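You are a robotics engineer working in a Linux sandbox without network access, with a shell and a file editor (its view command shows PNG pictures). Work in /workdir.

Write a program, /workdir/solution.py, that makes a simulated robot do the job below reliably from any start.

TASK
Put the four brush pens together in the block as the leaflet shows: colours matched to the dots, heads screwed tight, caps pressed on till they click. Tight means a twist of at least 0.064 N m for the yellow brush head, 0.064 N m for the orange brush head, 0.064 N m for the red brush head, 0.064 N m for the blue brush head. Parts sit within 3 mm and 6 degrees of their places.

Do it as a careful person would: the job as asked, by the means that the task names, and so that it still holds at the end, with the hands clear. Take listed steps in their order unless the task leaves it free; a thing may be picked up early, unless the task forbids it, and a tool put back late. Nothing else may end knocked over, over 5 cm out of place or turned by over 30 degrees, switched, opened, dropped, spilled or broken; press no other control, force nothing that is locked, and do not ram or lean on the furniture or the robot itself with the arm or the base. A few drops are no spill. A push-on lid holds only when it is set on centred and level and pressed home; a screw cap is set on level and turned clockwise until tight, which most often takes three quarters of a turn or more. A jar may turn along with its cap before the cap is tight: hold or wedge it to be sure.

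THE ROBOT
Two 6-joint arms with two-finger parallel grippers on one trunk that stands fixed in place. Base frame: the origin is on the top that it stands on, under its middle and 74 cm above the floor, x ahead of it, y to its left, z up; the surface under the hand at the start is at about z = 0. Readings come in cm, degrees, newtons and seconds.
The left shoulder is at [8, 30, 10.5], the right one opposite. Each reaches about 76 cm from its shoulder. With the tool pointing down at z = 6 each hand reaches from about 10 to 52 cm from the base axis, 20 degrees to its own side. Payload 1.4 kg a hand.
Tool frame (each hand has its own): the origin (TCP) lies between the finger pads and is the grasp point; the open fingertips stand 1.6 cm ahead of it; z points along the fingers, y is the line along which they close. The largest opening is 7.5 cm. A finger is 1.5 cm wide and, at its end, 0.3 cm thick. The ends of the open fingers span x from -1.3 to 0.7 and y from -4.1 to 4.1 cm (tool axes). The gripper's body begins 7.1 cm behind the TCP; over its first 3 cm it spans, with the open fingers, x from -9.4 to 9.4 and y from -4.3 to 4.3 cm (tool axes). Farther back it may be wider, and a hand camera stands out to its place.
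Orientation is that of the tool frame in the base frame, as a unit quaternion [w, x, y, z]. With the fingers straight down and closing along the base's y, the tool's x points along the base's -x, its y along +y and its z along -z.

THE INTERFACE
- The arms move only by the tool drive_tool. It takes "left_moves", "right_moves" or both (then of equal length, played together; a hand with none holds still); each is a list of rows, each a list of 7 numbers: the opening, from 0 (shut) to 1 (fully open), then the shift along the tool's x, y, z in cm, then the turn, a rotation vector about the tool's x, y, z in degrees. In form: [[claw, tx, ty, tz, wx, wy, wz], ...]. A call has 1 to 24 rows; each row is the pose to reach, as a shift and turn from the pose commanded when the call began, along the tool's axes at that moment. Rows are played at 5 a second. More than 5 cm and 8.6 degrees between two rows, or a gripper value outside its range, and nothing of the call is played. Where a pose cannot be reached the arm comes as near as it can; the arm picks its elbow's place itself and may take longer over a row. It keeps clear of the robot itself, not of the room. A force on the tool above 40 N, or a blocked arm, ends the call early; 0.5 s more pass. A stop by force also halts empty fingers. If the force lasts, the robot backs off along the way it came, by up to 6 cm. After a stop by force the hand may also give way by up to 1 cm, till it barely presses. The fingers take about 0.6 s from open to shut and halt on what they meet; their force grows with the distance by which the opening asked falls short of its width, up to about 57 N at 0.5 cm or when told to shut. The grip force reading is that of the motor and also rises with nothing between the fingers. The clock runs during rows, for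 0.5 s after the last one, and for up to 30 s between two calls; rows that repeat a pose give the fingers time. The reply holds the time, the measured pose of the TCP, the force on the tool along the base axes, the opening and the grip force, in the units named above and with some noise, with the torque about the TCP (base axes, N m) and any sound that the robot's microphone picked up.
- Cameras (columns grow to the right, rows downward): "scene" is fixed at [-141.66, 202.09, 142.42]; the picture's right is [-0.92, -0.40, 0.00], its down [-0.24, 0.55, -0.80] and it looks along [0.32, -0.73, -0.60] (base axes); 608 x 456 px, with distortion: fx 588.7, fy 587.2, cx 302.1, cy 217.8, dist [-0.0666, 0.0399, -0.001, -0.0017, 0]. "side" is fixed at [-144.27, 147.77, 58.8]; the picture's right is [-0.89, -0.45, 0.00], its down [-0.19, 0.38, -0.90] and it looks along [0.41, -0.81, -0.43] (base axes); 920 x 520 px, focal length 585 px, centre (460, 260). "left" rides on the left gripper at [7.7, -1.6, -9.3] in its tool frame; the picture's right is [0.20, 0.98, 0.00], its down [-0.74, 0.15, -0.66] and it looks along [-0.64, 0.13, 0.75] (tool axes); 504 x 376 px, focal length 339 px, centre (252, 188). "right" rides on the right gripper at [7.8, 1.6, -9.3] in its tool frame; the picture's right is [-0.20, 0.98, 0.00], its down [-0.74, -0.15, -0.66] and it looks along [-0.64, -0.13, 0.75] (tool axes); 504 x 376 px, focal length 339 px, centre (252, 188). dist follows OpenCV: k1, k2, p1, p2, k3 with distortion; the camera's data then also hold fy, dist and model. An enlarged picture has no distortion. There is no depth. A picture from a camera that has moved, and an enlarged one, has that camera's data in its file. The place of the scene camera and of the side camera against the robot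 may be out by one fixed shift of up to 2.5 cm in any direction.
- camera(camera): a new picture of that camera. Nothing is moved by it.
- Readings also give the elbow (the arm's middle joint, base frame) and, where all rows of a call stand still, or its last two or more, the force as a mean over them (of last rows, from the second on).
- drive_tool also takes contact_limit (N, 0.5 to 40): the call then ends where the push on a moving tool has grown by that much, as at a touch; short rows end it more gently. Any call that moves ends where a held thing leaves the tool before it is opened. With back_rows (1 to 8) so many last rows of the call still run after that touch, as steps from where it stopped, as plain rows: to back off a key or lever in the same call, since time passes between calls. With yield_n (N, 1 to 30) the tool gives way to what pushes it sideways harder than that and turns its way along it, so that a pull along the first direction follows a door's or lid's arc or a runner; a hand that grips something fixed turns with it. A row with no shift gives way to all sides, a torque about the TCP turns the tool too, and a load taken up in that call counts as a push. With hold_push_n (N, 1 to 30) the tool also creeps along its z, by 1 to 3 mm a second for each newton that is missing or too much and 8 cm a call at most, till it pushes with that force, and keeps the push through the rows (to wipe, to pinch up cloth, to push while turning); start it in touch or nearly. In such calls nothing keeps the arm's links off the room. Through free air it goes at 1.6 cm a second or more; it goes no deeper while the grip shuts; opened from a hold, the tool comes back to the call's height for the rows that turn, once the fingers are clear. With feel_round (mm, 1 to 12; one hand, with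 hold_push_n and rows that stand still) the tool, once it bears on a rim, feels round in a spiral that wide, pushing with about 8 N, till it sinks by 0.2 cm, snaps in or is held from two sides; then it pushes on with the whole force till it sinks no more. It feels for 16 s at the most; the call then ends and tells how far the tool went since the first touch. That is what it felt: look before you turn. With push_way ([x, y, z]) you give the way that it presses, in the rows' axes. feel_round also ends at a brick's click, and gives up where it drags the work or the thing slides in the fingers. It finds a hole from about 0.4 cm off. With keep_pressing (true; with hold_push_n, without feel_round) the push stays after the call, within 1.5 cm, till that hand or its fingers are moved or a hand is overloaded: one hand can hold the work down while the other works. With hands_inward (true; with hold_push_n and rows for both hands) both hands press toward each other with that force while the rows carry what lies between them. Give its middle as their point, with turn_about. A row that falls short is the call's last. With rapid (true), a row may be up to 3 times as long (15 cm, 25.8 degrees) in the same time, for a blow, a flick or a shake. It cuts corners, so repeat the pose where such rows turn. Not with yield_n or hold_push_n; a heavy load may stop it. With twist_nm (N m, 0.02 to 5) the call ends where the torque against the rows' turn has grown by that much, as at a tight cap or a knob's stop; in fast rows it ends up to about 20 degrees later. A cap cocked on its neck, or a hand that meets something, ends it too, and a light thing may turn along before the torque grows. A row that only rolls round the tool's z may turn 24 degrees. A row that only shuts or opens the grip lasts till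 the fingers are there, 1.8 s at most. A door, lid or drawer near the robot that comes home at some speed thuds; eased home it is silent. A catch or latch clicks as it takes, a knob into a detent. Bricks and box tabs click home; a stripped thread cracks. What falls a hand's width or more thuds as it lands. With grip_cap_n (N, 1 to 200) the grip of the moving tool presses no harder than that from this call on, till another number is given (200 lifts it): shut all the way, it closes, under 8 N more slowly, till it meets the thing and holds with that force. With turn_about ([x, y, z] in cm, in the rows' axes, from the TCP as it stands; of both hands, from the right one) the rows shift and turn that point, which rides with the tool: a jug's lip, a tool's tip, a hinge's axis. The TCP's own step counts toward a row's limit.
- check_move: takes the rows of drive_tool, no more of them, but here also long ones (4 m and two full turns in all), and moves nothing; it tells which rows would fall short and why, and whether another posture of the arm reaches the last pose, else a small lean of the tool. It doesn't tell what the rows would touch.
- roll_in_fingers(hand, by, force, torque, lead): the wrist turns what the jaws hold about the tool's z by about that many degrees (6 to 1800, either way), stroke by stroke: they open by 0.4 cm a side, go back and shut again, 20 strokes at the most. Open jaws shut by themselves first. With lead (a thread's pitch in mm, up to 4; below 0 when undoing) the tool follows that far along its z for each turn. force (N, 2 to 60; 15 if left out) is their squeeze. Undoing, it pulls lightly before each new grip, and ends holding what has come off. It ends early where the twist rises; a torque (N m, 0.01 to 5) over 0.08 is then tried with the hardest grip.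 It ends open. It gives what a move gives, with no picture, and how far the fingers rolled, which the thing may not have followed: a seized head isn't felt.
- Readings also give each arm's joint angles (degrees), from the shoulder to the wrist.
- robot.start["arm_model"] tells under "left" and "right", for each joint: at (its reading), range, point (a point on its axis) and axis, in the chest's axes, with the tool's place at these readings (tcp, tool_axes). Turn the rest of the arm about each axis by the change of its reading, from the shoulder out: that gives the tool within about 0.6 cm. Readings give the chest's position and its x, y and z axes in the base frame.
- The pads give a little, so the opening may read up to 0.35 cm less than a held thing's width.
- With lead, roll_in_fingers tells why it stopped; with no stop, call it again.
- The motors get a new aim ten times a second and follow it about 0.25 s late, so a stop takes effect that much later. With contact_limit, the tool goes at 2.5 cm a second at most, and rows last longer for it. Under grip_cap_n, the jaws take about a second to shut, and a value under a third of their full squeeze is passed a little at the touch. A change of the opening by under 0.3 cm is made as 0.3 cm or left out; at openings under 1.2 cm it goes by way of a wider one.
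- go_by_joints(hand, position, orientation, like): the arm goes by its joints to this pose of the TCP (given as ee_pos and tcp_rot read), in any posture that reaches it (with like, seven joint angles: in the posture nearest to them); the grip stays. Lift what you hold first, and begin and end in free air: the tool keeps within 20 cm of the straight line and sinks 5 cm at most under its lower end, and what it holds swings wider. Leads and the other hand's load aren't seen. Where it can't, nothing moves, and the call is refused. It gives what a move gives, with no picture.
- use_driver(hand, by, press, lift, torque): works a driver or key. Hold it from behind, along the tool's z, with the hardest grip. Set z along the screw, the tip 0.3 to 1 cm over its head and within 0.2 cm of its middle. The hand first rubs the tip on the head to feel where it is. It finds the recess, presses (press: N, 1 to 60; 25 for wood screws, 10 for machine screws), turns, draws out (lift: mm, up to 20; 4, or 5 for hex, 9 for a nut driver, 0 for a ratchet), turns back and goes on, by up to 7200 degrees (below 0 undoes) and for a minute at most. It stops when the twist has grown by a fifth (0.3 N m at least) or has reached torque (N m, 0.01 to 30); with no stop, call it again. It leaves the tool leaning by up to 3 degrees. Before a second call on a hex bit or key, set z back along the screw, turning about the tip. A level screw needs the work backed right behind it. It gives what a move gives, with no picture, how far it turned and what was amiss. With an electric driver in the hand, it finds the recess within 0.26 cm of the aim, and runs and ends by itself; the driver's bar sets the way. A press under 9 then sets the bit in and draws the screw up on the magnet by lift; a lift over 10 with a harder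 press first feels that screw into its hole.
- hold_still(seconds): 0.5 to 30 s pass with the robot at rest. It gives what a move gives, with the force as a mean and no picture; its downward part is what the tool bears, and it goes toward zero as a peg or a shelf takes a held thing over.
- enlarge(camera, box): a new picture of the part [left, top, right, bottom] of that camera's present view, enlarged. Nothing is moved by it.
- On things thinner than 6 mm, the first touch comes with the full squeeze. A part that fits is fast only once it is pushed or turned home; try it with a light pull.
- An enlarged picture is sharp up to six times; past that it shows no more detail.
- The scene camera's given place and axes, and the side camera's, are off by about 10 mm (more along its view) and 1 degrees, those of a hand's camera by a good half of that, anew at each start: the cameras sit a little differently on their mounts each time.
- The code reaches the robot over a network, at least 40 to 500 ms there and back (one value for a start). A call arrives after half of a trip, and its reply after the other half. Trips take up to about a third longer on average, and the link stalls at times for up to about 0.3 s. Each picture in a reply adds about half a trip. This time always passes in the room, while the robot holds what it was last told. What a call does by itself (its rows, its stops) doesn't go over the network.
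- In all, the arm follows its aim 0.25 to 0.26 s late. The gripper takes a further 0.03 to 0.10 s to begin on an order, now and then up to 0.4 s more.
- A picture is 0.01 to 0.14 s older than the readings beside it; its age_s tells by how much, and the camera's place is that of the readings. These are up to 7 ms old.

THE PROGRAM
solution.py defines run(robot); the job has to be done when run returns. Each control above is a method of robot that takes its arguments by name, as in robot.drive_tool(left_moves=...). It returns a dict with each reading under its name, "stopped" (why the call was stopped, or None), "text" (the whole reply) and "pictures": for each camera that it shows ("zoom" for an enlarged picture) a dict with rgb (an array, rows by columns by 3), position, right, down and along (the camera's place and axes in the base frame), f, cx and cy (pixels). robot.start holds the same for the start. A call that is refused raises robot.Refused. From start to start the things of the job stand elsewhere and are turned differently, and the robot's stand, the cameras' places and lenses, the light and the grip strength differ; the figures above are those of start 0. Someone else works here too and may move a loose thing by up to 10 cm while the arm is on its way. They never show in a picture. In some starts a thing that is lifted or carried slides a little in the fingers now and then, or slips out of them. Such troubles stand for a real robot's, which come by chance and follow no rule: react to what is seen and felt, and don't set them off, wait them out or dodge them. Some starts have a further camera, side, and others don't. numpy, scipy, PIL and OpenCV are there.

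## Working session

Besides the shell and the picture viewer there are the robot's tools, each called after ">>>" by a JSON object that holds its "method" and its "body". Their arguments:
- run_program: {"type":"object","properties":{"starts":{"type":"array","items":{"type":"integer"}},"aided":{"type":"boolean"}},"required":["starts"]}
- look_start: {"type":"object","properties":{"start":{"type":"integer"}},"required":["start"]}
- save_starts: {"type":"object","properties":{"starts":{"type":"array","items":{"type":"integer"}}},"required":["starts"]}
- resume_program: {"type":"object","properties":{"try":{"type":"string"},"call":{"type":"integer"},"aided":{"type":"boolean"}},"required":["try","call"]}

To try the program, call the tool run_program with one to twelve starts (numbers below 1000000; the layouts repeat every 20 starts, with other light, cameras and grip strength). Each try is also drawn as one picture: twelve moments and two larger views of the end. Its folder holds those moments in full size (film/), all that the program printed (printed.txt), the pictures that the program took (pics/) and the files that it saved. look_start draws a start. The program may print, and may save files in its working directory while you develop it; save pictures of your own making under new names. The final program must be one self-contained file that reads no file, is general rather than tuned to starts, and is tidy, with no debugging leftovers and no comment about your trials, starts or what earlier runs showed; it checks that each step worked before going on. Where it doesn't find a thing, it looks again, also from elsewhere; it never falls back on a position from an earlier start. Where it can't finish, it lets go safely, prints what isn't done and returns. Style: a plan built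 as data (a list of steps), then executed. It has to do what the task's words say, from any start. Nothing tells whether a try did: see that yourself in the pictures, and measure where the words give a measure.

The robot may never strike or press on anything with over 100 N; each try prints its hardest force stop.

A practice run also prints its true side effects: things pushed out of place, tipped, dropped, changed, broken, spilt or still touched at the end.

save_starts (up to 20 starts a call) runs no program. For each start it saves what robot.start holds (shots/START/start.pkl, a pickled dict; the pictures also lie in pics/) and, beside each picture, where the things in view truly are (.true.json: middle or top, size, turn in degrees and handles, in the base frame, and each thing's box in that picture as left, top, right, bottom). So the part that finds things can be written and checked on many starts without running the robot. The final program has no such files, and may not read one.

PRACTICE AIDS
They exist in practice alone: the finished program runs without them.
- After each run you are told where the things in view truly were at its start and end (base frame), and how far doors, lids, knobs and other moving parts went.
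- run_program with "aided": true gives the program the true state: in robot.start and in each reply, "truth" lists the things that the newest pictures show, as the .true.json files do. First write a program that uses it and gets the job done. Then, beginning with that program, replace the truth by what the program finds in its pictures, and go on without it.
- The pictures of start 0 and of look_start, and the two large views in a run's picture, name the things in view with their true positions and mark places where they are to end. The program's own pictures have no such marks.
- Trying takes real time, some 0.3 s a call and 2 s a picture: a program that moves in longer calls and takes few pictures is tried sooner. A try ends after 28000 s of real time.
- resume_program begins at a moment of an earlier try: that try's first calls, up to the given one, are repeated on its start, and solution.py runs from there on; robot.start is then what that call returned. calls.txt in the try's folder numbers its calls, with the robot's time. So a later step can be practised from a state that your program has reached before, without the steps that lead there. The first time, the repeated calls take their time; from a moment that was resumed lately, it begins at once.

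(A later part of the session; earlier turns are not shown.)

```bash
cd /workdir && cat src/j_handle.py; 
```

```text
# --------------------------------------------------------- picking and placing

SQUEEZE = {"barrel": 25, "cartridge": 20, "head": 25, "cap": 20}
PUSH = {"barrel": 20, "cartridge": 28, "cap": 4}
HOVER = 1.2
HIGHEST = {"barrel": 1.5, "cartridge": 4.0, "head": 0.8, "cap": 0.8}  # over the seat, to let go
CRAMPED = 0.22


def reach_for(arm, tool, part):
    """Brings the open fingers round a part along a straight line, steering on the way."""
    away, free = arm.offset(tool, PAD), arm.force
    for distance in (2.6, 1.8, 1.0, 0.5, 0.0):
        if distance < np.linalg.norm(away) - 0.3:
            step = shifted(tool, distance * unit(away))
            stopped, miss = arm.glide(step, speed=4.0)["stopped"], np.linalg.norm(arm.offset(step, PAD))
            if stopped or miss > 0.6 or (miss > 0.25 and np.linalg.norm(arm.force - free) > 8):
                raise Trouble(f"the fingers met something on their way to the {part.name}")
            if distance:
                arm.steer(step, PAD)


def lower(arm, tool, point, touch, end):
    """Lowers a point of the tool in steps, steering till it may touch. Returns the height at which it stops.

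    All heights are over the point's place at a pose.
    """
    free, start = arm.force[2], arm.offset(tool, point)[2]
    for height in np.linspace(start, end, max(int((start - end) / 0.38), 0) + 2)[1:]:
        step = shifted(tool, height * EZ)
        if arm.glide(step, speed=2.0)["stopped"]:
            raise Trouble(f"the {arm.hand} arm was stopped on its way down")
        short = arm.offset(step, point)[2]
        note("lower", height, arm.offset(step, point), arm.force, free)
        if short > 0.38 or (short > 0.12 and arm.force[2] > free + 5):
            break
        if height > touch + 0.1:
            arm.steer(step, point)
            free = arm.force[2]
    return arm.offset(tool, point)[2]


def pick(cell, part, transfer):
    arm, (frame, tool, side_room) = cell.arms[transfer.hand], transfer.pick
    opening = 2 * (part.radius + side_room)
    cell.approach(arm, tool, opening)
    shot = cell.look(arm)
    if not still_there(cell, shot, part):
        part.lose()
        recognise(shot, cell.bench)
        raise Trouble(f"the {part.name} is no longer where it was")
    reach_for(arm, tool, part)
    arm.set_opening(0.0, SQUEEZE[part.kind])
    note("grip", part, arm.width, arm.force, arm.offset(tool, PAD), np.arccos(-(inv(frame) @ tool)[2, 2]) / DEG)
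    if not -0.5 < arm.width - 2 * part.radius < 0.3:
        arm.set_opening(opening)
        part.lose()
        raise Trouble(f"the fingers did not close on the {part.name}")
    arm.load, arm.grip, arm.tries, part.held = part, squared(inv(arm.tool) @ frame), 0, True
    arm.glide(shifted(tool, transfer.source.rise * EZ), speed=4.0, rest=0)
    cell.back_out(arm)
    return arm


def let_go(cell, arm, side_room):
    part, arm.load = arm.load, None
    part.held, part.mounted = False, cell.bench.on_pen(part)
    arm.set_opening(2 * (part.radius + side_room))
    cell.back_out(arm)


def tool_for(arm, frame, like):
    """The tool's pose that puts the held part at a frame, with the part's spin that brings it nearest to like."""
    tools = frame @ spins(arm.load.kind, 1) @ inv(arm.grip)
    return tools[np.einsum("nij,ij->n", tools[:, :3, :3], like[:3, :3]).argmax()]


def easiest(cell, arm, frames, rise):
    """Of some poses for the held part, the one that suits the present grip best, and the tool's; or None."""
    part = arm.load
    tools = frames[:, None] @ spins(part.kind) @ inv(arm.grip)
    scores = ease(cell, arm, tools, 2 * part.radius + 1.0, rise, cell.bench.obstacles()) * (1 - np.abs(tools[..., 2, 1]))
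    best = np.unravel_index((scores * cell.rng.uniform(0.8, 1, scores.shape)).argmax(), scores.shape)
    return (frames[best[0]], tools[best], 0.5) if scores[best] > 0 else None


def lay_down(cell, arm, frame, like, side_room):
    """Puts the held part down on the mat."""
    frame = shifted(frame, 0.08 * EZ)
    cell.arrive(arm, shifted(tool_for(arm, frame, like), 2.0 * EZ))
    gauge(cell, arm, [cell.look(arm)], must=False)
    tool = tool_for(arm, frame, like)
    tools = pose(np.arange(0, 0.6, 0.1)[:, None] * EZ) @ tool
    fine = ease(cell, arm, tools, 2 * (arm.load.radius + side_room), 0.0, cell.bench.obstacles()) > 0
    if not fine.any():
        raise Trouble(f"the {arm.load.name} has turned in the fingers")
    cell.make_room(arm, arm.model.joints(tools)[0])
    arm.glide(shifted(tool, HOVER * EZ), speed=4.0)
    lower(arm, tools[fine.argmax()], PAD, 0.3, 0.0)
    note("laid", arm.load, fine.argmax(), arm.offset(tool, PAD), arm.force)
    let_go(cell, arm, side_room)


def put_aside(cell, arm):
    """Puts the held part on the mat: lying if the grip allows it, else standing."""
    part = arm.load
    spots = np.array(free_spots(cell.bench, part)).reshape(-1, 3)
    standing = pose(spots[:, None], about(2, np.arange(0, 90, 30) * DEG)).reshape(-1, 4, 4)
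    for frames in [lying_frames(part, spot) for spot in spots] + [standing] * (len(spots) > 0):
        place = easiest(cell, arm, frames, 2.0)
        if place is not None:
            return lay_down(cell, arm, *place)
    raise Trouble(f"there is no place to put the {part.name} down")


def fingertip_poses(point, most_tilt):
    """Poses, by spin and tilt, that put the shut fingertips on a level spot; and by tilt the point that touches."""
    tilts = np.arange(0, most_tilt + 1, 5) * DEG
    tips = np.array([(min(0.1 + 3 * tilt, 0.55), 0, 1.55) for tilt in tilts])
    return pose(point) @ spins("cap")[:, None] @ pose(axes=about(1, -tilts) @ DOWN) @ pose(-tips), tips


def roll_free(cell, part, source):
    """Rolls a lying part away from what it lies against, under the shut fingertips. False if that would not help."""
    bench, solids, options = cell.bench, cell.bench.obstacles([part]), []
    top = part.point(1.3 if part.kind == "head" else part.length / 2) + part.radius * EZ
    for way in [] if part.upright else unit(np.cross(EZ, part.frame[:3, 2])) * [[1], [-1]]:
        later = shifted(part.frame, 1.1 * way)
        gain = Station(cell, part, later).best
        if gaps(part.balls(later)[:, :3], 0.0, solids).min() < 0.8 * part.radius or gain < source.best + 0.1:
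            continue
        for arm, behind in itertools.product(cell.arms.values(), (0.3, 0.0)):
            tools, tips = fingertip_poses(top - behind * way, 45)
            scores = np.minimum(*(ease(cell, arm, shifted(tools, d * way), 0.0, 1.5, solids) for d in (0, 2.4)))
            scores = np.minimum(scores, 0.5) * tools[..., 2, 2] ** 4 * (1 + behind) * (1.2 + gain)
            scores /= 1 + 2 * (bench.level(top + 2 * way) != bench.level(top))
            s, t = np.unravel_index(scores.argmax(), scores.shape)
            options.append((scores[s, t], arm, tools[s, t], tips[t], way))
    score, arm, tool, tip, way = max(options, key=lambda option: option[0], default=(0,) * 5)
    note("roll", part, source.best, score, way)
    if score <= 0:
        return False
    arm.set_opening(0.0, 20)
    cell.arrive(arm, shifted(tool, HOVER * EZ))
    touch = lower(arm, tool, tip, 0.0, -0.2)
    arm.glide(shifted(tool, 2.4 * way + (min(touch, 0.1) - 0.45) * EZ), speed=1.5)
    note("rolled", touch, arm.offset(tool, tip), arm.force)
    part.frame = shifted(part.frame, way)
    arm.glide(shifted(tool, 2.4 * way + HOVER * EZ), speed=4.0, rest=0)
    cell.back_out(arm)
    return True


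def watch(cell, arm, tools, mouth):
    """Brings the other hand's camera to where it sees a pen's mouth from the side while the arm has these poses."""
    watcher, middle = cell.other(arm), mouth + 0.8 * EZ
    own = unit((middle - (tools[0] @ arm.model.mount)[:3, 3]) * (1, 1, 0))
    pen = [part for part in cell.bench.resting() if np.linalg.norm((part.middle - middle)[:2]) < 2]
    points = mouth + [(0, 0, 0.2), (0, 0, 1.2), (1.1, 0, 0.5), (-1.1, 0, 0.5)]

    def cost(q, sight):
        return 3 * (unit(sight * (1, 1, 0)) @ own) ** 2 + (arm.tries > 1) * cell.rng.uniform(0, 2, len(q))

    for distance, elevation, count in (((15, 23), (15, 42), 4), ((14, 32), (0, 50), 4), ((13, 36), (-10, 55), 2),
                                       ((13, 36), (-10, 40), 1), ((13, 42), (-10, 60), 1)):
        q = cell.viewpoint(watcher, middle, distance, elevation, cost, points[:count], pen,
                           arm.model.joints(np.array(tools))[0])
        if q is not None and cell.route(watcher, q) is not None:
            cell.travel(watcher, q)
            if watcher.opening < MAX_OPEN:
                watcher.set_opening(MAX_OPEN)
            return [watcher]
    return []


def measure_held(cell, arm, watchers, lean=0.4):
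    """Measures the held part and the pen that it is to join."""
    part, shots = arm.load, [cell.look(each) for each in [arm] + watchers]
    fit_pen(cell, shots, cell.bench.pen(part), lean)
    gauge(cell, arm, shots)
    if is_reversed(cell, closer_if_unsure(cell, shots, part), part):
        arm.grip, part.frame = arm.grip @ part.end_for_end, part.frame @ part.end_for_end
        raise Trouble(f"the {part.name} is held the wrong way up")


def tool_at_seat(cell, arm, like):
    """The tool's pose that has the held part upright at its seat, under the pen's rim."""
    rim = RIM[arm.load.kind] * EZ
    return tool_for(arm, pose(apply(cell.bench.seat(arm.load), rim) - rim, cell.bench.block[:3, :3]), like)


def line_up(cell, arm, watchers, like):
    """Holds the part over its seat, measuring both and correcting.

    Returns the tool's pose at the seat, and how far over the seat the fingers can bring the part.
    """
    part = arm.load
    heights = np.arange(0, HIGHEST[part.kind], 0.1)
    for _ in range(4):
        measure_held(cell, arm, watchers)
        tool = tool_at_seat(cell, arm, like)
        fine = ease(cell, arm, pose(heights[:, None] * EZ) @ tool, arm.width, 0.0, cell.bench.obstacles()) > 0
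        if not fine.any():
            raise Trouble(f"the {part.name} has turned in the fingers")
        over = shifted(tool, (MOUTH[part.kind] + HOVER) * EZ)
        change = as_six(inv(part.frame) @ over @ arm.grip)
        note("line up", part, change / np.repeat([1, DEG], 3), heights[fine.argmax()])
        arm.glide(over, speed=4.0, turn=20.0)
        if np.linalg.norm(change[:3]) < 0.7 and np.linalg.norm(change[3:]) < 4 * DEG:
            return tool, heights[fine.argmax()] + 0.1
    raise Trouble(f"the {part.name} does not stay in line")


def pass_rim(cell, arm, watchers, tool):
    """Works the lined-up part lightly past the rim that guards its seat. True if it is seen to have got there.

    A cartridge is a push fit from the rim on, so it only has to sit centred.
    """
    part, rim = arm.load, RIM[arm.load.kind]
    if lower(arm, tool, arm.grip[:3, 3], rim, rim + 0.25) > rim + 0.7:
        return False
    for widest in (0.0, 0.0) if part.kind == "cartridge" else (0.45, 0.65):
        arm.feel_in(tool_at_seat(cell, arm, tool), arm.grip[:3, 3], rim, widest)
        measure_held(cell, arm, watchers, 1.2)
        aside, over, _ = cell.bench.off_seat(part)
        note("reached", part, aside, over)
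        if over < rim - 0.15 or (part.kind == "cartridge" and aside < 0.17):
            return aside < 0.5
    return False


def set_on(cell, arm, like):
    """Sets the held part into or onto its place in the block and lets it go."""
    part, bench = arm.load, cell.bench
    tool, hover = tool_at_seat(cell, arm, like), (MOUTH[part.kind] + HOVER) * EZ
    arm.tries += 1
    cell.arrive(arm, shifted(tool, hover))
    watchers = watch(cell, arm, [shifted(tool, hover), tool, cell.way_out(arm, tool, 4.0)],
                     apply(bench.seat(part), MOUTH[part.kind] * EZ))
    for tries_left in (2, 1, 0):
        tool, lowest = line_up(cell, arm, watchers, tool)
        passed = pass_rim(cell, arm, watchers, tool)
        if passed and part.kind != "head":
            arm.set_opening(0.0, max(SQUEEZE[part.kind], 1.4 * PUSH[part.kind]))
            arm.push(tool, apply(arm.grip, apply(inv(arm.grip), PAD) * EZ), lowest, PUSH[part.kind])
        if bench.on_pen(part) and (passed or not tries_left):
            let_go(cell, arm, SIDE_ROOM[0][0])
            return measure(cell, part, [arm] + watchers)
        if part.kind == "cap" and bench.off_seat(part)[1] > MOUTH["cap"] - 0.4:
            part.sureness = min(part.sureness, SURE) - 3
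        arm.glide(shifted(tool, hover), speed=3.0)
    raise Trouble(f"the {part.name} does not go in")


def take(cell, part, more_solids=()):
    """Finds a part and picks it up. Returns the arm and the transfer, or None if it turns out to be on its pen."""
    for rolls in range(4):
        if cell.bench.in_rack(part) and not part.troubles:
            part.sureness = SURE
        else:
            inspect(cell, part)
        if part.mounted:
            return None
        source = Station(cell, part, part.frame)
        transfer = plan_transfer(cell, part, source, more_solids)
        if (transfer is None or transfer.worth < CRAMPED) and rolls < 3 and roll_free(cell, part, source):
            continue
        if transfer is not None:
            return pick(cell, part, transfer), transfer
        break
    raise Trouble(f"no hand can take the {part.name} where it is")


def mount(cell, part):
    """Takes a part from where it is to its place in the block, by way of the mat if it must."""
    for arm in (arm for arm in cell.arms.values() if arm.load is not None):
        seat = shifted(cell.bench.seat(part), 0.6 * HIGHEST[part.kind] * EZ)
        place = easiest(cell, arm, seat[None], MOUTH[part.kind] + HOVER - 0.6 * HIGHEST[part.kind])
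        if arm.load is part and arm.tries < 2 and place is not None:
            set_on(cell, arm, place[1])
        else:
            put_aside(cell, arm)
    for _ in range(5):
        taken = None if part.mounted else take(cell, part)
        if taken is None:
            return
        arm, transfer = taken
        if transfer.target.final:
            set_on(cell, arm, transfer.place[1])
        else:
            lay_down(cell, arm, *transfer.place)
    raise Trouble(f"the {part.name} cannot be turned to suit a hand")
```

```bash
cd /workdir && cat src/k_finish.py src/l_plan.py; cat n.sh
```

```text
# ------------------------------------------------------- pressing and screwing

HOME = 0.17  # how far over its seat a part that is home may be measured
TIGHT = 0.064  # N m


def press(cell, part, depth, most):
    """Presses a part down with the shut fingertips, to a depth under its seat or the most force. True if it clicked."""
    bench, arms = cell.bench, list(cell.arms.values())
    top, proud = apply(bench.seat(part), part.length * EZ), max(bench.off_seat(part)[1], 0)
    solids = bench.obstacles(bench.pen(part) + [part])
    tools, tips = fingertip_poses(top, 75)
    lever = np.linalg.norm(top[:2] - (tools @ np.append(-WRIST_TO_TCP - WRIST * EZ, 1))[..., :2], axis=-1)
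    scores = np.array([np.minimum(ease(cell, arm, tools, 0.0, proud + 1.5, solids), 0.6) * (1 - lever / 30)
                       * (1 - 0.003 * np.linalg.norm(arm.tool[:3, 3] - top)) for arm in arms])
    h, s, t = np.unravel_index(scores.argmax(), scores.shape)
    if scores[h, s, t] <= 0:
        raise Trouble(f"no hand can press the {part.name}")
    arm, tool, clicks = arms[h], tools[s, t], arms[h].clicks
    note("press", part, arm.hand, 5 * t, lever[s, t], scores[h, s, t])
    arm.set_opening(0.0, 20)
    cell.arrive(arm, shifted(tool, (proud + HOVER) * EZ))
    height = lower(arm, tool, tips[t], proud, -depth)
    if arm.clicks == clicks:
        height = arm.push(tool, tips[t], -depth, most, till_click=True)
    part.frame = bench.seat(part) @ pose(np.clip(height, 0, proud) * EZ)
    arm.glide(shifted(tool, (proud + 1.5) * EZ), speed=5.0, rest=0)
    cell.back_out(arm)
    return arm.clicks > clicks


def press_home(cell, part):
    """Presses a barrel or cartridge till it is seen to be home."""
    for depth, most in ((0.15, 28.0), (0.7, 32.0), (1.3, 35.0)):
        if cell.bench.off_seat(part)[1] > HOME:
            press(cell, part, depth, most)
            measure(cell, part)
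    if cell.bench.off_seat(part)[1] > 1.5 * HOME:
        raise Trouble(f"the {part.name} does not go home")


def press_till_click(cell, part):
    """Presses a cap till it clicks; failing that, it has to be home after the hardest press."""
    clicked = press(cell, part, 0.8, 30.0) or press(cell, part, 1.4, 35.0)
    measure(cell, part)
    if cell.bench.off_seat(part)[1] > (1.5 if clicked else 0.5) * HOME:
        raise Trouble(f"the {part.name} has not clicked home")


def plan_stroke(cell, part):
    """The arm and its poses, 5 degrees apart, for a long clockwise stroke about a head with the hand upright."""
    solids, best = cell.bench.obstacles(cell.bench.pen(part) + [part]), (0, None, None)
    tilts, middle = np.arange(0, 61, 5) * DEG, apply(cell.bench.seat(part), 1.75 * EZ)
    tools = pose(middle) @ spins("head", 5)[::-1] @ pose(axes=about(1, -tilts) @ DOWN)[:, None] @ pose(-PAD)
    for arm in cell.arms.values():
        for tilt, circle, fine in zip(tilts, tools, ease(cell, arm, tools, 3.6, 0.0, solids) > 0.2):
            for first in np.flatnonzero(fine):
                run = np.roll(np.arange(len(fine)), -first)[:31]
                q = solve(arm.hand, circle[run])[0]
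                smooth = np.abs(np.diff(q, axis=0, prepend=q[:1])).max(1) < 20 * DEG
                count = np.logical_and.accumulate(fine[run] & smooth).sum()
                worth = (count - 7) * (1 - tilt / (70 * DEG)) / (1 + 0.1 * np.ptp(q[:count, :5], axis=0).sum())
                if worth > best[0]:
                    best = (worth, arm, circle[run[:count]])
    if best[1] is None:
        raise Trouble(f"no hand can turn the {part.name}")
    return best[1:]


def feel_twist(arm, stroke):
    """Turns through a stroke. Returns the twist against that in N m, as a mean over four stops near its end.

    It shows both in the torque reading and in how far the soft wrist trails its command.
    """
    twists = []
    for leg in np.split(stroke[1:], (-6, -4, -2)):
        if arm.trace(leg, turn=55.0, rapid=len(leg) > 2)["stopped"]:
            raise Trouble(f"the {arm.hand} arm was stopped while it turned")
        trail = rotvec(arm.tool[:3, :3] @ leg[-1, :3, :3].T)[2]
        twists.append((arm.torque[2], trail / (120 * Arm.GIVE[5])))
    note("twist", np.ravel(twists), arm.offset(stroke[-1], PAD), arm.force, arm.width)
    return np.mean(twists)


def screw_tight(cell, part):
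    """Turns a head clockwise, stroke by stroke, till it has three times withstood well over the twist asked.

    The fingers then slip on it, which spares the thread; they squeeze harder only if that takes long.
    """
    arm, stroke = plan_stroke(cell, part)
    note("screw", part, arm.hand, len(stroke), np.arccos(-stroke[0, 2, 2]) / DEG)
    opening, turns, firm = 3.6, 0.0, 0
    cell.approach(arm, stroke[0], opening)
    cell.make_room(arm, arm.model.joints(stroke)[0])
    cell.look(arm)
    reach_for(arm, stroke[0], part)
    idle = feel_twist(arm, stroke)
    while firm < 3:
        if turns > 8:
            raise Trouble(f"the {part.name} does not come tight")
        lowered = shifted(stroke, -0.08 * min(turns, 4) * EZ)
        arm.trace(lowered[::-1], turn=75.0, rapid=True)
        try:
            arm.set_opening(0.0, np.clip(22 + 10 * (turns - 4.2), 22, 42))
            if abs(arm.width - 2 * part.radius) > 0.5:
                part.lose()
                raise Trouble(f"the fingers did not close on the {part.name}")
            twist = feel_twist(arm, shifted(lowered, -0.08 * EZ)) - idle
        finally:
            arm.set_opening(opening)
        turns += (len(stroke) - 1) * 5 / 360
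        firm = firm + 1 if twist > 1.3 * TIGHT else firm * (twist > 0.6 * TIGHT)
        note("stroke", turns, twist, firm)
    cell.back_out(arm)
    part.frame = cell.bench.seat(part)
    measure(cell, part)
    if cell.bench.off_seat(part)[1] > (1.5 if turns > 3 else 1.0) * HOME:
        raise Trouble(f"the {part.name} is stuck on its thread")


# ------------------------------------------------------------------- the plan

Step = collections.namedtuple("Step", "kind colour actions")
PLAN = ([Step("barrel", colour, (mount, press_home)) for colour in COLOURS[::-1]]
        + [Step("cartridge", colour, (mount, press_home)) for colour in COLOURS]
        + [Step("head", colour, (mount, screw_tight)) for colour in COLOURS[::-1]]
        + [Step("cap", colour, (mount, press_till_click)) for colour in COLOURS])


def recover(cell):
    """Takes both hands into free air; a part that is already in its pen stays there."""
    for arm in cell.arms.values():
        if arm.load is not None and cell.bench.on_pen(arm.load):
            let_go(cell, arm, SIDE_ROOM[0][0])
        elif cell.clearance(arm, arm.aim[None], alone=True)[0] < 1.0:
            cell.back_out(arm)


def attempt(cell, action, tries, part=None):
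    """Does something, recovering and beginning again when it goes wrong. True if it worked."""
    for count in range(tries + 1):
        try:
            if count:
                recover(cell)
            if count < tries:
                action()
                return True
        except (Trouble, cell.robot.Refused) as trouble:
            note("TROUBLE", trouble)
            print(f"Setback: {trouble}")
            if part is not None:
                part.troubles += 1
    return False


def get_ready(cell):
    """Finds the bench, calibrates both arms on it and looks for all parts."""
    if cell.bench.frame is None:
        for arm in cell.arms.values():
            arm.glide(shifted(arm.tool @ pose(axes=about(1, -10 * DEG)), 3.5 * EZ), speed=6.0, rest=0)
            cell.retire(arm)
        cell.find_bench()
    for arm in sorted(cell.arms.values(), key=lambda arm: -len(arm.model.views)):
        cell.survey(arm)


def clear_early(cell, part):
    """Moves a loose part to a free spot if the pens are going to bar the way to it."""
    bench = cell.bench
    pens = [Solid(bench.block @ pose((*hole, 8.3)), (1.1, 8.3)) for hole in HOLES]
    if part.frame is None or part.held or min(pen.distance(part.middle) for pen in pens) > 10:
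        return
    if Station(cell, part, part.frame, more_solids=pens).best < 1.5 * CRAMPED:
        arm, transfer = take(cell, part, pens)
        lay_down(cell, arm, *transfer.place)


def free_hands(cell):
    for arm in cell.arms.values():
        if arm.load is not None:
            put_aside(cell, arm)


def carry_out(cell, step):
    part = cell.bench.parts[step.kind, step.colour]
    if not part.done and all(lower.done for lower in cell.bench.pen(part)):
        note("STEP", part, save_state(cell))
        part.done = attempt(cell, lambda: [action(cell, part) for action in step.actions], 7, part)
        attempt(cell, lambda: free_hands(cell), 3)


def run(robot):
    cell = Cell(robot)
    parts = list(cell.bench.parts.values())
    if attempt(cell, lambda: get_ready(cell), 2):
        attempt(cell, lambda: cell.search(parts), 1)
        for part in parts:
            note("found", part)
            attempt(cell, lambda: clear_early(cell, part), 1)
            attempt(cell, lambda: free_hands(cell), 3)
        for _, stage in itertools.groupby(PLAN, key=lambda step: step.kind):
            for step in 2 * list(stage):
                carry_out(cell, step)
    for arm in cell.arms.values():
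        attempt(cell, lambda: cell.retire(arm), 2)
    left = [part.name for part in parts if not part.done]
    print("Not done: " + ", ".join(left) if left else "All four pens are put together.")
#!/bin/sh
# n.sh run start from to
grep -v 'joints allow\|found ' /workdir/runs/$(printf %03d $1)_start$2/notes.txt | awk -v a=${3:-0} -v b=${4:-99999} '{if($1~/^#/)n=substr($1,2)+0; if(n>=a&&n<=b)print}' | sed 's/ t[0-9]* c[0-9]*//; s/  */ /g; s/\[ /[/g' | cut -c1-200
```

>>> {"method": "run_program", "body": {"starts": [22,23,24,28,29,31,32,35,36,39], "aided": true}}

```text
start 22: the program ran to its end; ended at 2282 s after 1517 calls; force stops 0; side effects: none; picture: runs/017_start22/film.png
truly, at the start (base frame, cm): yellow pen barrel middle [44.6, 30.0, 5.6], turned -95.0 degrees; yellow ink cartridge middle [40.2, -25.4, 5.9], turned -95.0 degrees; orange pen barrel middle [43.8, 19.6, 5.6], turned -95.0 degrees; orange ink cartridge middle [39.4, -35.8, 5.9], turned -95.0 degrees; red pen barrel middle [45.0, 35.2, 5.6], turned -95.0 degrees; red ink cartridge middle [40.6, -20.2, 5.9], turned -95.0 degrees; blue pen barrel middle [44.2, 24.8, 5.6], turned -95.0 degrees; blue ink cartridge middle [39.8, -30.6, 5.9], turned -95.0 degrees; yellow brush head middle [38.2, 31.2, 1.9], turned 130.0 degrees; orange brush head middle [26.0, 41.9, 1.9], turned 97.0 degrees; blue brush head middle [39.7, 38.1, 1.9], turned -38.0 degrees; blue brush cap middle [24.4, -36.6, 1.9], turned 124.0 degrees; pen block middle [34.2, 0.3, 2.9], turned -95.0 degrees; pen leaflet middle [60.2, -5.1, 13.3], turned -95.0 degrees; pen board middle [34.2, 0.3, 2.2], turned -95.0 degrees; framing board middle [38.6, 30.1, -19.0], turned -95.0 degrees
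truly, at the end (base frame, cm): yellow pen barrel middle [35.6, 8.6, 6.4], turned -95.0 degrees; yellow ink cartridge middle [35.6, 8.6, 7.3], turned -30.0 degrees; orange pen barrel middle [35.2, 3.0, 6.4], turned -95.0 degrees; orange ink cartridge middle [35.2, 3.0, 7.3], turned -18.0 degrees; red pen barrel middle [34.7, -2.5, 6.4], turned -95.0 degrees; red ink cartridge middle [34.7, -2.5, 7.3], turned -89.0 degrees; blue pen barrel middle [34.2, -8.1, 6.4], turned -95.0 degrees; blue ink cartridge middle [34.2, -8.1, 7.3], turned -74.0 degrees; yellow brush head middle [35.6, 8.6, 13.0], turned 56.0 degrees; yellow brush cap middle [35.6, 8.6, 14.8], turned -24.0 degrees; orange brush head middle [35.2, 3.0, 13.0], turned 56.0 degrees; orange brush cap middle [35.2, 3.0, 14.8], turned 116.0 degrees; red brush head middle [34.7, -2.5, 13.0], turned 70.0 degrees; red brush cap middle [34.7, -2.5, 14.8], turned 116.0 degrees; blue brush head middle [34.2, -8.1, 13.0], turned 100.0 degrees; blue brush cap middle [34.2, -8.1, 14.8], turned 131.0 degrees
truly, parts that move: brown mailer front wall turns from 90 (shut) to 0 (open) degrees: 0 at the start, 0 to 0 on the way, 0 at the end
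Setback: the yellow barrel does not go in
All four pens are put together.

start 23: the program ran to its end; ended at 2041 s after 1319 calls; force stops 0; side effects: none; picture: runs/017_start23/film.png
truly, at the start (base frame, cm): yellow pen barrel middle [40.9, 20.8, 5.6], turned -91.0 degrees; yellow ink cartridge middle [39.7, -34.7, 5.9], turned -91.0 degrees; orange pen barrel middle [40.7, 10.4, 5.6], turned -91.0 degrees; orange ink cartridge middle [39.5, -45.1, 5.9], turned -91.0 degrees; red pen barrel middle [41.0, 26.0, 5.6], turned -91.0 degrees; red ink cartridge middle [39.8, -29.5, 5.9], turned -91.0 degrees; blue pen barrel middle [40.8, 15.6, 5.6], turned -91.0 degrees; blue ink cartridge middle [39.6, -39.9, 5.9], turned -91.0 degrees; yellow brush head middle [23.6, -14.3, 1.9], turned 31.0 degrees; yellow brush cap middle [22.5, -42.2, 1.9], turned -101.0 degrees; orange brush head middle [34.0, 35.8, 1.0], turned 66.0 degrees; orange brush cap middle [18.7, -46.1, 1.9], turned 126.0 degrees; red brush head middle [39.4, -21.6, 1.9], turned -84.0 degrees; red brush cap middle [23.5, -3.6, 1.9], turned -158.0 degrees; blue brush head middle [34.9, 16.6, 1.9], turned 27.0 degrees; pen block middle [32.2, -9.4, 2.9], turned -91.0 degrees
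truly, at the end (base frame, cm): yellow pen barrel middle [33.6, -1.0, 6.4], turned -93.0 degrees; yellow ink cartridge middle [33.6, -1.0, 7.3], turned -79.0 degrees; orange pen barrel middle [33.3, -6.6, 6.4], turned 177.0 degrees; orange ink cartridge middle [33.3, -6.6, 7.3], turned -48.0 degrees; red pen barrel middle [33.0, -12.2, 6.4], turned 177.0 degrees; red ink cartridge middle [33.0, -12.2, 7.3], turned -76.0 degrees; blue pen barrel middle [32.7, -17.8, 6.4], turned 177.0 degrees; blue ink cartridge middle [32.7, -17.8, 7.3], turned -65.0 degrees; yellow brush head middle [33.6, -1.0, 13.0], turned 82.0 degrees; yellow brush cap middle [33.6, -1.0, 14.8], turned 74.0 degrees; orange brush head middle [33.3, -6.6, 13.0], turned -6.0 degrees; orange brush cap middle [33.3, -6.6, 14.8], turned 120.0 degrees; red brush head middle [33.0, -12.2, 13.0], turned 57.0 degrees; red brush cap middle [33.0, -12.2, 14.8], turned 120.0 degrees; blue brush head middle [32.7, -17.8, 13.0], turned 177.0 degrees; blue brush cap middle [32.7, -17.8, 14.8], turned 121.0 degrees
Setback: the yellow cap has not clicked home
All four pens are put together.

start 24: the program ran to its end; ended at 1855 s after 1201 calls; force stops 0; side effects: pens red cap is still touched; picture: runs/017_start24/film.png
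truly, at the start (base frame, cm): yellow pen barrel middle [42.0, 38.6, 5.6], turned -93.0 degrees; yellow ink cartridge middle [39.4, -16.9, 5.9], turned -93.0 degrees; orange pen barrel middle [41.5, 28.2, 5.6], turned -93.0 degrees; orange ink cartridge middle [38.9, -27.3, 5.9], turned -93.0 degrees; red pen barrel middle [42.3, 43.8, 5.6], turned -93.0 degrees; blue pen barrel middle [41.8, 33.4, 5.6], turned -93.0 degrees; blue ink cartridge middle [39.1, -22.1, 5.9], turned -93.0 degrees; yellow brush head middle [22.3, 39.9, 1.9], turned 35.0 degrees; yellow brush cap middle [24.3, -19.6, 1.9], turned 100.0 degrees; orange brush head middle [25.0, 30.8, 1.9], turned 73.0 degrees; orange brush cap middle [18.3, -26.8, 1.9], turned 55.0 degrees; red brush head middle [36.0, 45.3, 1.9], turned -83.0 degrees; red brush cap middle [22.9, -12.1, 1.9], turned -177.0 degrees; blue brush cap middle [25.8, -25.5, 1.9], turned 128.0 degrees; pen block middle [32.6, 8.6, 2.9], turned -93.0 degrees; pen board middle [32.6, 8.6, 2.2], turned -93.0 degrees
truly, at the end (base frame, cm): yellow pen barrel middle [33.7, 17.0, 6.4], turned -93.0 degrees; orange pen barrel middle [33.4, 11.4, 6.4], turned -95.0 degrees; orange ink cartridge middle [33.4, 11.4, 7.3], turned -18.0 degrees; red pen barrel middle [33.1, 5.8, 6.4], turned -93.0 degrees; blue pen barrel middle [32.8, 0.2, 6.4], turned 176.0 degrees; yellow brush head middle [33.7, 17.0, 13.3], turned 57.0 degrees; yellow brush cap middle [24.3, -19.6, 1.9], turned 100.0 degrees; orange brush head middle [33.4, 11.4, 13.0], turned 54.0 degrees; orange brush cap middle [21.2, 0.2, 1.9], turned 29.0 degrees; red brush head middle [33.1, 5.8, 13.0], turned 117.0 degrees; red brush cap middle [33.2, 5.7, 18.9], turned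 116.0 degrees; blue brush head middle [32.8, 0.2, 13.0], turned 41.0 degrees; blue brush cap middle [25.9, -25.5, 1.9], turned 128.0 degrees; pen block middle [32.6, 8.6, 2.9], turned -93.0 degrees; pen board middle [32.6, 8.6, 2.2], turned -93.0 degrees; pen leaflet middle [60.3, 7.3, 13.3], turned -93.0 degrees
Setback: the fingers met something on their way to the yellow cartridge
Setback: row 1 steps farther than a row can; nothing moved
CAPPED

start 28: the program ran to its end; ended at 2050 s after 1127 calls; force stops 0; side effects: none; picture: runs/017_start28/film.png
truly, at the start (base frame, cm): yellow pen barrel middle [45.5, 21.9, 5.6], turned -92.0 degrees; yellow ink cartridge middle [43.1, -33.6, 5.9], turned -92.0 degrees; orange pen barrel middle [45.0, 11.5, 5.6], turned -92.0 degrees; orange ink cartridge middle [42.6, -44.0, 5.9], turned -92.0 degrees; red pen barrel middle [45.7, 27.1, 5.6], turned -92.0 degrees; red ink cartridge middle [43.3, -28.4, 5.9], turned -92.0 degrees; blue pen barrel middle [45.2, 16.7, 5.6], turned -92.0 degrees; blue ink cartridge middle [42.9, -38.8, 5.9], turned -92.0 degrees; yellow brush head middle [35.9, 25.5, 1.9], turned -31.0 degrees; orange brush head middle [27.3, -1.8, 1.9], turned 27.0 degrees; red brush head middle [30.8, 25.2, 1.9], turned -96.0 degrees; red brush cap middle [23.7, -24.9, 1.9], turned 57.0 degrees; blue brush head middle [49.2, 22.0, 1.9], turned -18.0 degrees; pen block middle [36.2, -8.1, 2.9], turned -92.0 degrees; pen board middle [36.2, -8.1, 2.2], turned -92.0 degrees; pen leaflet middle [64.1, -13.2, 13.3], turned -92.0 degrees
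truly, at the end (base frame, cm): yellow pen barrel middle [37.2, 0.2, 6.4], turned -92.0 degrees; yellow ink cartridge middle [37.2, 0.2, 7.3], turned -77.0 degrees; orange pen barrel middle [36.9, -5.4, 6.4], turned -95.0 degrees; orange ink cartridge middle [36.9, -5.4, 7.3], turned -64.0 degrees; red pen barrel middle [36.7, -10.9, 6.4], turned 177.0 degrees; red ink cartridge middle [36.7, -10.9, 7.3], turned -77.0 degrees; blue pen barrel middle [36.4, -16.5, 6.4], turned 177.0 degrees; blue ink cartridge middle [36.4, -16.5, 7.3], turned -62.0 degrees; yellow brush head middle [37.2, 0.2, 13.3], turned -102.0 degrees; orange brush head middle [36.9, -5.4, 13.0], turned 163.0 degrees; red brush head middle [36.7, -10.9, 13.0], turned 102.0 degrees; red brush cap middle [23.8, -24.9, 1.9], turned 57.0 degrees; blue brush head middle [36.4, -16.5, 13.0], turned 14.0 degrees; pen block middle [36.2, -8.1, 2.9], turned -93.0 degrees; pen board middle [36.2, -8.1, 2.2], turned -92.0 degrees; pen leaflet middle [64.1, -13.2, 13.3], turned -92.0 degrees
Setback: the blue head does not go in
Setback: the orange head slipped out of the right hand
Setback: the yellow head slipped out of the left hand
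Setback: row 1 steps farther than a row can; nothing moved
CAPPED

start 29: the program ran to its end; ended at 2479 s after 1527 calls; force stops 0; side effects: none; picture: runs/017_start29/film.png
truly, at the start (base frame, cm): yellow pen barrel middle [45.4, 28.4, 5.6], turned -93.0 degrees; yellow ink cartridge middle [42.4, -27.2, 5.9], turned -93.0 degrees; orange pen barrel middle [44.8, 18.0, 5.6], turned -93.0 degrees; orange ink cartridge middle [41.8, -37.5, 5.9], turned -93.0 degrees; red pen barrel middle [45.6, 33.5, 5.6], turned -93.0 degrees; red ink cartridge middle [42.6, -22.0, 5.9], turned -93.0 degrees; blue pen barrel middle [45.1, 23.2, 5.6], turned -93.0 degrees; blue ink cartridge middle [42.1, -32.4, 5.9], turned -93.0 degrees; yellow brush head middle [49.6, 32.4, 1.9], turned 5.0 degrees; yellow brush cap middle [31.5, -29.2, 1.9], turned -154.0 degrees; orange brush head middle [24.0, 30.6, 1.9], turned -178.0 degrees; orange brush cap middle [27.1, -27.7, 1.9], turned -115.0 degrees; red brush head middle [39.5, 39.1, 1.9], turned 78.0 degrees; red brush cap middle [24.4, -22.1, 1.9], turned -178.0 degrees; blue brush head middle [37.6, 13.8, 1.9], turned 89.0 degrees; blue brush cap middle [20.0, -34.0, 1.9], turned 127.0 degrees
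truly, at the end (base frame, cm): yellow pen barrel middle [36.8, 6.8, 6.4], turned -4.0 degrees; yellow ink cartridge middle [36.8, 6.8, 7.3], turned -80.0 degrees; orange pen barrel middle [36.5, 1.2, 6.4], turned -93.0 degrees; orange ink cartridge middle [36.5, 1.2, 7.3], turned -63.0 degrees; red pen barrel middle [36.2, -4.4, 6.4], turned 177.0 degrees; red ink cartridge middle [36.2, -4.4, 7.3], turned -89.0 degrees; blue pen barrel middle [35.9, -10.0, 6.4], turned 177.0 degrees; blue ink cartridge middle [35.9, -10.0, 7.3], turned -78.0 degrees; yellow brush head middle [36.8, 6.8, 13.0], turned -90.0 degrees; yellow brush cap middle [36.8, 6.8, 14.8], turned 72.0 degrees; orange brush head middle [36.5, 1.2, 13.0], turned 42.0 degrees; orange brush cap middle [36.5, 1.2, 14.8], turned 72.0 degrees; red brush head middle [36.2, -4.4, 13.0], turned 56.0 degrees; red brush cap middle [36.2, -4.4, 14.8], turned 117.0 degrees; blue brush head middle [35.9, -10.0, 13.0], turned 57.0 degrees; blue brush cap middle [35.9, -10.0, 14.8], turned 117.0 degrees
Setback: the yellow barrel is not on its pen
All four pens are put together.

start 31: the program ran to its end; ended at 2088 s after 1316 calls; force stops 0; side effects: none; picture: runs/017_start31/film.png
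truly, at the start (base frame, cm): yellow pen barrel middle [39.6, 45.2, 5.6], turned -87.0 degrees; yellow ink cartridge middle [42.2, -10.4, 5.9], turned -87.0 degrees; orange pen barrel middle [40.1, 34.8, 5.6], turned -87.0 degrees; orange ink cartridge middle [42.7, -20.8, 5.9], turned -87.0 degrees; red pen barrel middle [39.4, 50.3, 5.6], turned -87.0 degrees; red ink cartridge middle [42.0, -5.2, 5.9], turned -87.0 degrees; blue pen barrel middle [39.9, 40.0, 5.6], turned -87.0 degrees; blue ink cartridge middle [42.5, -15.6, 5.9], turned -87.0 degrees; yellow brush head middle [31.7, 45.1, 1.9], turned -13.0 degrees; yellow brush cap middle [28.2, -22.3, 1.9], turned -51.0 degrees; orange brush head middle [44.7, 44.3, 1.9], turned 163.0 degrees; orange brush cap middle [26.5, -13.4, 1.9], turned 178.0 degrees; red brush head middle [23.8, 16.7, 1.9], turned -21.0 degrees; red brush cap middle [19.8, 19.0, 1.9], turned 126.0 degrees; blue brush head middle [24.4, 54.2, 1.9], turned 77.0 degrees; blue brush cap middle [21.6, -21.0, 1.9], turned -108.0 degrees
truly, at the end (base frame, cm): yellow pen barrel middle [33.3, 22.8, 6.4], turned -87.0 degrees; yellow ink cartridge middle [33.3, 22.8, 7.3], turned -37.0 degrees; orange pen barrel middle [33.6, 17.3, 6.4], turned -177.0 degrees; orange ink cartridge middle [33.6, 17.3, 7.3], turned -56.0 degrees; red pen barrel middle [33.8, 11.7, 6.4], turned 90.0 degrees; red ink cartridge middle [33.8, 11.7, 7.3], turned -64.0 degrees; blue pen barrel middle [34.1, 6.1, 6.4], turned -178.0 degrees; blue ink cartridge middle [34.1, 6.1, 7.3], turned -24.0 degrees; yellow brush head middle [33.3, 22.8, 13.3], turned 18.0 degrees; yellow brush cap middle [28.2, -22.3, 1.9], turned -51.0 degrees; orange brush head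 middle [33.6, 17.3, 13.0], turned 93.0 degrees; orange brush cap middle [22.7, -1.1, 1.9], turned 64.0 degrees; red brush head middle [33.8, 11.7, 13.0], turned 45.0 degrees; red brush cap middle [19.8, 19.0, 1.9], turned 126.0 degrees; blue brush head middle [34.1, 6.1, 13.0], turned 62.0 degrees; blue brush cap middle [21.6, -21.0, 1.9], turned -108.0 degrees
Setback: the red barrel is not on its pen
Setback: the red barrel slipped out of the left hand
Setback: the orange barrel does not go in
Setback: row 1 steps farther than a row can; nothing moved
CAPPED

start 32: the program ran to its end; ended at 2094 s after 1353 calls; force stops 0; side effects: none; picture: runs/017_start32/film.png
truly, at the start (base frame, cm): yellow pen barrel middle [40.9, 26.2, 5.6], turned -89.0 degrees; yellow ink cartridge middle [41.5, -29.4, 5.9], turned -89.0 degrees; orange pen barrel middle [41.0, 15.8, 5.6], turned -89.0 degrees; orange ink cartridge middle [41.7, -39.8, 5.9], turned -89.0 degrees; red pen barrel middle [40.8, 31.4, 5.6], turned -89.0 degrees; red ink cartridge middle [41.5, -24.2, 5.9], turned -89.0 degrees; blue pen barrel middle [40.9, 21.0, 5.6], turned -89.0 degrees; blue ink cartridge middle [41.6, -34.6, 5.9], turned -89.0 degrees; yellow brush cap middle [30.4, -36.7, 1.9], turned -104.0 degrees; orange brush head middle [36.8, 18.7, 1.9], turned 153.0 degrees; orange brush cap middle [21.8, -38.5, 1.9], turned 6.0 degrees; red brush head middle [40.1, 6.4, 1.9], turned -159.0 degrees; red brush cap middle [26.5, -14.9, 1.9], turned 136.0 degrees; blue brush head middle [33.6, 35.8, 1.9], turned -92.0 degrees; blue brush cap middle [21.6, -42.3, 1.9], turned -65.0 degrees; pen block middle [33.2, -4.3, 2.9], turned -89.0 degrees
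truly, at the end (base frame, cm): yellow pen barrel middle [33.7, 4.1, 6.4], turned -89.0 degrees; yellow ink cartridge middle [33.7, 4.1, 7.3], turned -14.0 degrees; orange pen barrel middle [33.8, -1.5, 6.4], turned -179.0 degrees; orange ink cartridge middle [33.8, -1.5, 7.3], turned 1.0 degrees; red pen barrel middle [33.9, -7.1, 6.4], turned 180.0 degrees; red ink cartridge middle [33.9, -7.1, 7.3], turned -90.0 degrees; blue pen barrel middle [33.9, -12.7, 6.4], turned -179.0 degrees; blue ink cartridge middle [33.9, -12.6, 7.3], turned -68.0 degrees; yellow brush cap middle [33.7, 4.1, 14.8], turned 77.0 degrees; orange brush head middle [33.8, -1.5, 13.0], turned 123.0 degrees; orange brush cap middle [33.8, -1.5, 14.8], turned 132.0 degrees; red brush head middle [33.9, -7.1, 13.0], turned 104.0 degrees; red brush cap middle [33.9, -7.1, 14.8], turned 122.0 degrees; blue brush head middle [33.9, -12.7, 13.0], turned 90.0 degrees; blue brush cap middle [33.9, -12.7, 14.8], turned 118.0 degrees; fox picture middle [29.9, 42.2, -13.2], turned -89.0 degrees
Setback: the orange head has turned in the fingers
All four pens are put together.

start 35: the program ran to its end; ended at 1387 s after 822 calls; force stops 0; side effects: none; picture: runs/017_start35/film.png
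truly, at the start (base frame, cm): yellow pen barrel middle [46.2, 28.9, 5.6], turned -93.0 degrees; yellow ink cartridge middle [43.2, -26.7, 5.9], turned -93.0 degrees; orange pen barrel middle [45.6, 18.5, 5.6], turned -93.0 degrees; orange ink cartridge middle [42.7, -37.0, 5.9], turned -93.0 degrees; red pen barrel middle [46.4, 34.1, 5.6], turned -93.0 degrees; red ink cartridge middle [43.5, -21.5, 5.9], turned -93.0 degrees; blue pen barrel middle [45.9, 23.7, 5.6], turned -93.0 degrees; blue ink cartridge middle [43.0, -31.9, 5.9], turned -93.0 degrees; yellow brush head middle [32.4, 33.0, 1.9], turned 114.0 degrees; yellow brush cap middle [26.7, -32.2, 1.9], turned 33.0 degrees; orange brush head middle [48.6, 39.3, 1.9], turned -122.0 degrees; orange brush cap middle [25.3, -38.1, 1.9], turned -14.0 degrees; red brush head middle [44.5, 44.2, 1.0], turned 63.0 degrees; red brush cap middle [33.1, -45.9, 1.0], turned 116.0 degrees; blue brush head middle [42.5, 33.0, 1.9], turned 154.0 degrees; blue brush cap middle [23.7, -27.8, 1.9], turned 5.0 degrees
truly, at the end (base frame, cm): yellow pen barrel middle [37.6, 7.3, 6.4], turned -93.0 degrees; yellow ink cartridge middle [37.6, 7.3, 7.3], turned -79.0 degrees; orange pen barrel middle [37.3, 1.7, 6.4], turned -93.0 degrees; orange ink cartridge middle [37.3, 1.7, 7.3], turned -2.0 degrees; red pen barrel middle [37.0, -3.9, 6.4], turned -93.0 degrees; red ink cartridge middle [37.0, -3.9, 7.3], turned -92.0 degrees; blue pen barrel middle [36.8, -9.5, 6.4], turned 177.0 degrees; blue ink cartridge middle [36.7, -9.5, 7.3], turned -76.0 degrees; yellow brush head middle [26.0, 8.6, 1.9], turned 153.0 degrees; yellow brush cap middle [26.7, -32.2, 1.9], turned 33.0 degrees; orange brush head middle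 [25.4, -0.9, 1.9], turned -87.0 degrees; orange brush cap middle [25.3, -38.1, 1.9], turned -14.0 degrees; red brush head middle [37.0, -3.9, 13.3], turned -43.0 degrees; blue brush head middle [36.8, -9.5, 13.0], turned 42.0 degrees; blue brush cap middle [23.8, -27.8, 1.9], turned 5.0 degrees; pen block middle [36.6, -1.1, 2.9], turned -93.0 degrees
Setback: row 1 steps farther than a row can; nothing moved
CAPPED

start 36: the program ran to its end; ended at 1422 s after 854 calls; force stops 0; side effects: pens orange head is still touched; picture: runs/017_start36/film.png
truly, at the start (base frame, cm): yellow pen barrel middle [44.2, 32.5, 5.6], turned -96.0 degrees; yellow ink cartridge middle [38.8, -22.8, 5.9], turned -96.0 degrees; orange pen barrel middle [43.2, 22.1, 5.6], turned -96.0 degrees; orange ink cartridge middle [37.8, -33.2, 5.9], turned -96.0 degrees; red pen barrel middle [44.7, 37.7, 5.6], turned -96.0 degrees; red ink cartridge middle [39.3, -17.7, 5.9], turned -96.0 degrees; blue pen barrel middle [43.7, 27.3, 5.6], turned -96.0 degrees; blue ink cartridge middle [38.3, -28.0, 5.9], turned -96.0 degrees; yellow brush head middle [30.3, 31.7, 1.9], turned 55.0 degrees; orange brush head middle [41.6, 15.6, 1.9], turned -139.0 degrees; orange brush cap middle [23.7, -24.8, 1.9], turned -4.0 degrees; red brush head middle [26.4, 19.2, 1.9], turned -6.0 degrees; blue brush head middle [26.0, 36.8, 1.9], turned 106.0 degrees; pen block middle [33.3, 3.0, 2.9], turned -96.0 degrees; pen board middle [33.3, 3.0, 2.2], turned -96.0 degrees; framing board middle [38.2, 32.7, -19.0], turned -96.0 degrees
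truly, at the end (base frame, cm): yellow pen barrel middle [34.8, 11.3, 6.4], turned -96.0 degrees; yellow ink cartridge middle [34.8, 11.3, 7.3], turned -36.0 degrees; orange pen barrel middle [34.2, 5.7, 6.4], turned -96.0 degrees; orange ink cartridge middle [34.2, 5.7, 7.3], turned -141.0 degrees; red pen barrel middle [33.7, 0.2, 6.4], turned -95.0 degrees; red ink cartridge middle [33.7, 0.2, 7.3], turned -49.0 degrees; blue pen barrel middle [33.1, -5.4, 6.4], turned -96.0 degrees; blue ink cartridge middle [33.1, -5.4, 7.3], turned -36.0 degrees; yellow brush head middle [30.4, 31.7, 1.9], turned 55.0 degrees; orange brush head middle [41.4, 15.6, 5.3], turned -141.0 degrees; orange brush cap middle [23.8, -24.8, 1.9], turned -4.0 degrees; red brush head middle [33.7, 0.2, 13.3], turned 54.0 degrees; red brush cap middle [21.1, -7.8, 1.9], turned 32.0 degrees; blue brush head middle [33.1, -5.4, 13.0], turned 53.0 degrees; pen block middle [33.3, 3.0, 2.9], turned -96.0 degrees; pen board middle [33.3, 3.0, 2.2], turned -96.0 degrees
truly, parts that move: brown mailer front wall turns from 90 (shut) to 0 (open) degrees: 0 at the start, 0 to 0 on the way, 0 at the end; brown mailer left front ear turns from 90 (shut) to 0 (open) degrees: -0 at the start, -0 to -0 on the way, -0 at the end
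Setback: the orange cartridge is not on its pen
Setback: row 1 steps farther than a row can; nothing moved
CAPPED

start 39: the program ran to its end; ended at 2561 s after 1479 calls; force stops 0; side effects: none; picture: runs/017_start39/film.png
truly, at the start (base frame, cm): yellow pen barrel middle [37.5, 27.7, 5.6], turned -84.0 degrees; yellow ink cartridge middle [43.5, -27.5, 5.9], turned -84.0 degrees; orange pen barrel middle [38.6, 17.4, 5.6], turned -84.0 degrees; orange ink cartridge middle [44.6, -37.9, 5.9], turned -84.0 degrees; red pen barrel middle [36.9, 32.9, 5.6], turned -84.0 degrees; red ink cartridge middle [42.9, -22.4, 5.9], turned -84.0 degrees; blue pen barrel middle [38.0, 22.6, 5.6], turned -84.0 degrees; blue ink cartridge middle [44.1, -32.7, 5.9], turned -84.0 degrees; yellow brush head middle [19.5, 25.0, 1.9], turned 132.0 degrees; yellow brush cap middle [29.9, -39.7, 1.9], turned 101.0 degrees; orange brush head middle [15.8, 32.0, 1.9], turned 171.0 degrees; orange brush cap middle [31.6, -28.8, 2.8], turned -84.0 degrees; red brush head middle [31.6, 15.9, 1.9], turned -109.0 degrees; red brush cap middle [49.1, -28.6, 1.9], turned -152.0 degrees; blue brush head middle [32.6, 33.9, 1.9], turned 161.0 degrees; pen block middle [32.8, -3.4, 2.9], turned -84.0 degrees
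truly, at the end (base frame, cm): yellow pen barrel middle [32.5, 5.0, 6.4], turned -174.0 degrees; yellow ink cartridge middle [32.5, 5.0, 7.3], turned -10.0 degrees; orange pen barrel middle [33.1, -0.5, 6.4], turned -174.0 degrees; red pen barrel middle [33.7, -6.1, 6.4], turned -174.0 degrees; red ink cartridge middle [33.7, -6.1, 7.3], turned -67.0 degrees; blue pen barrel middle [34.3, -11.6, 6.4], turned -84.0 degrees; blue ink cartridge middle [34.3, -11.6, 7.3], turned -59.0 degrees; yellow brush head middle [32.5, 5.0, 13.0], turned 51.0 degrees; yellow brush cap middle [32.5, 5.0, 14.8], turned 127.0 degrees; orange brush head middle [33.1, -0.5, 13.0], turned 35.0 degrees; orange brush cap middle [33.1, -0.5, 14.8], turned -37.0 degrees; red brush head middle [33.7, -6.1, 13.0], turned 96.0 degrees; red brush cap middle [33.7, -6.1, 14.8], turned 80.0 degrees; blue brush head middle [34.3, -11.6, 13.0], turned 36.0 degrees; blue brush cap middle [34.3, -11.6, 14.8], turned 126.0 degrees; pen block middle [32.8, -3.4, 2.9], turned -84.0 degrees
Setback: the blue barrel slipped out of the left hand
All four pens are put together.
```

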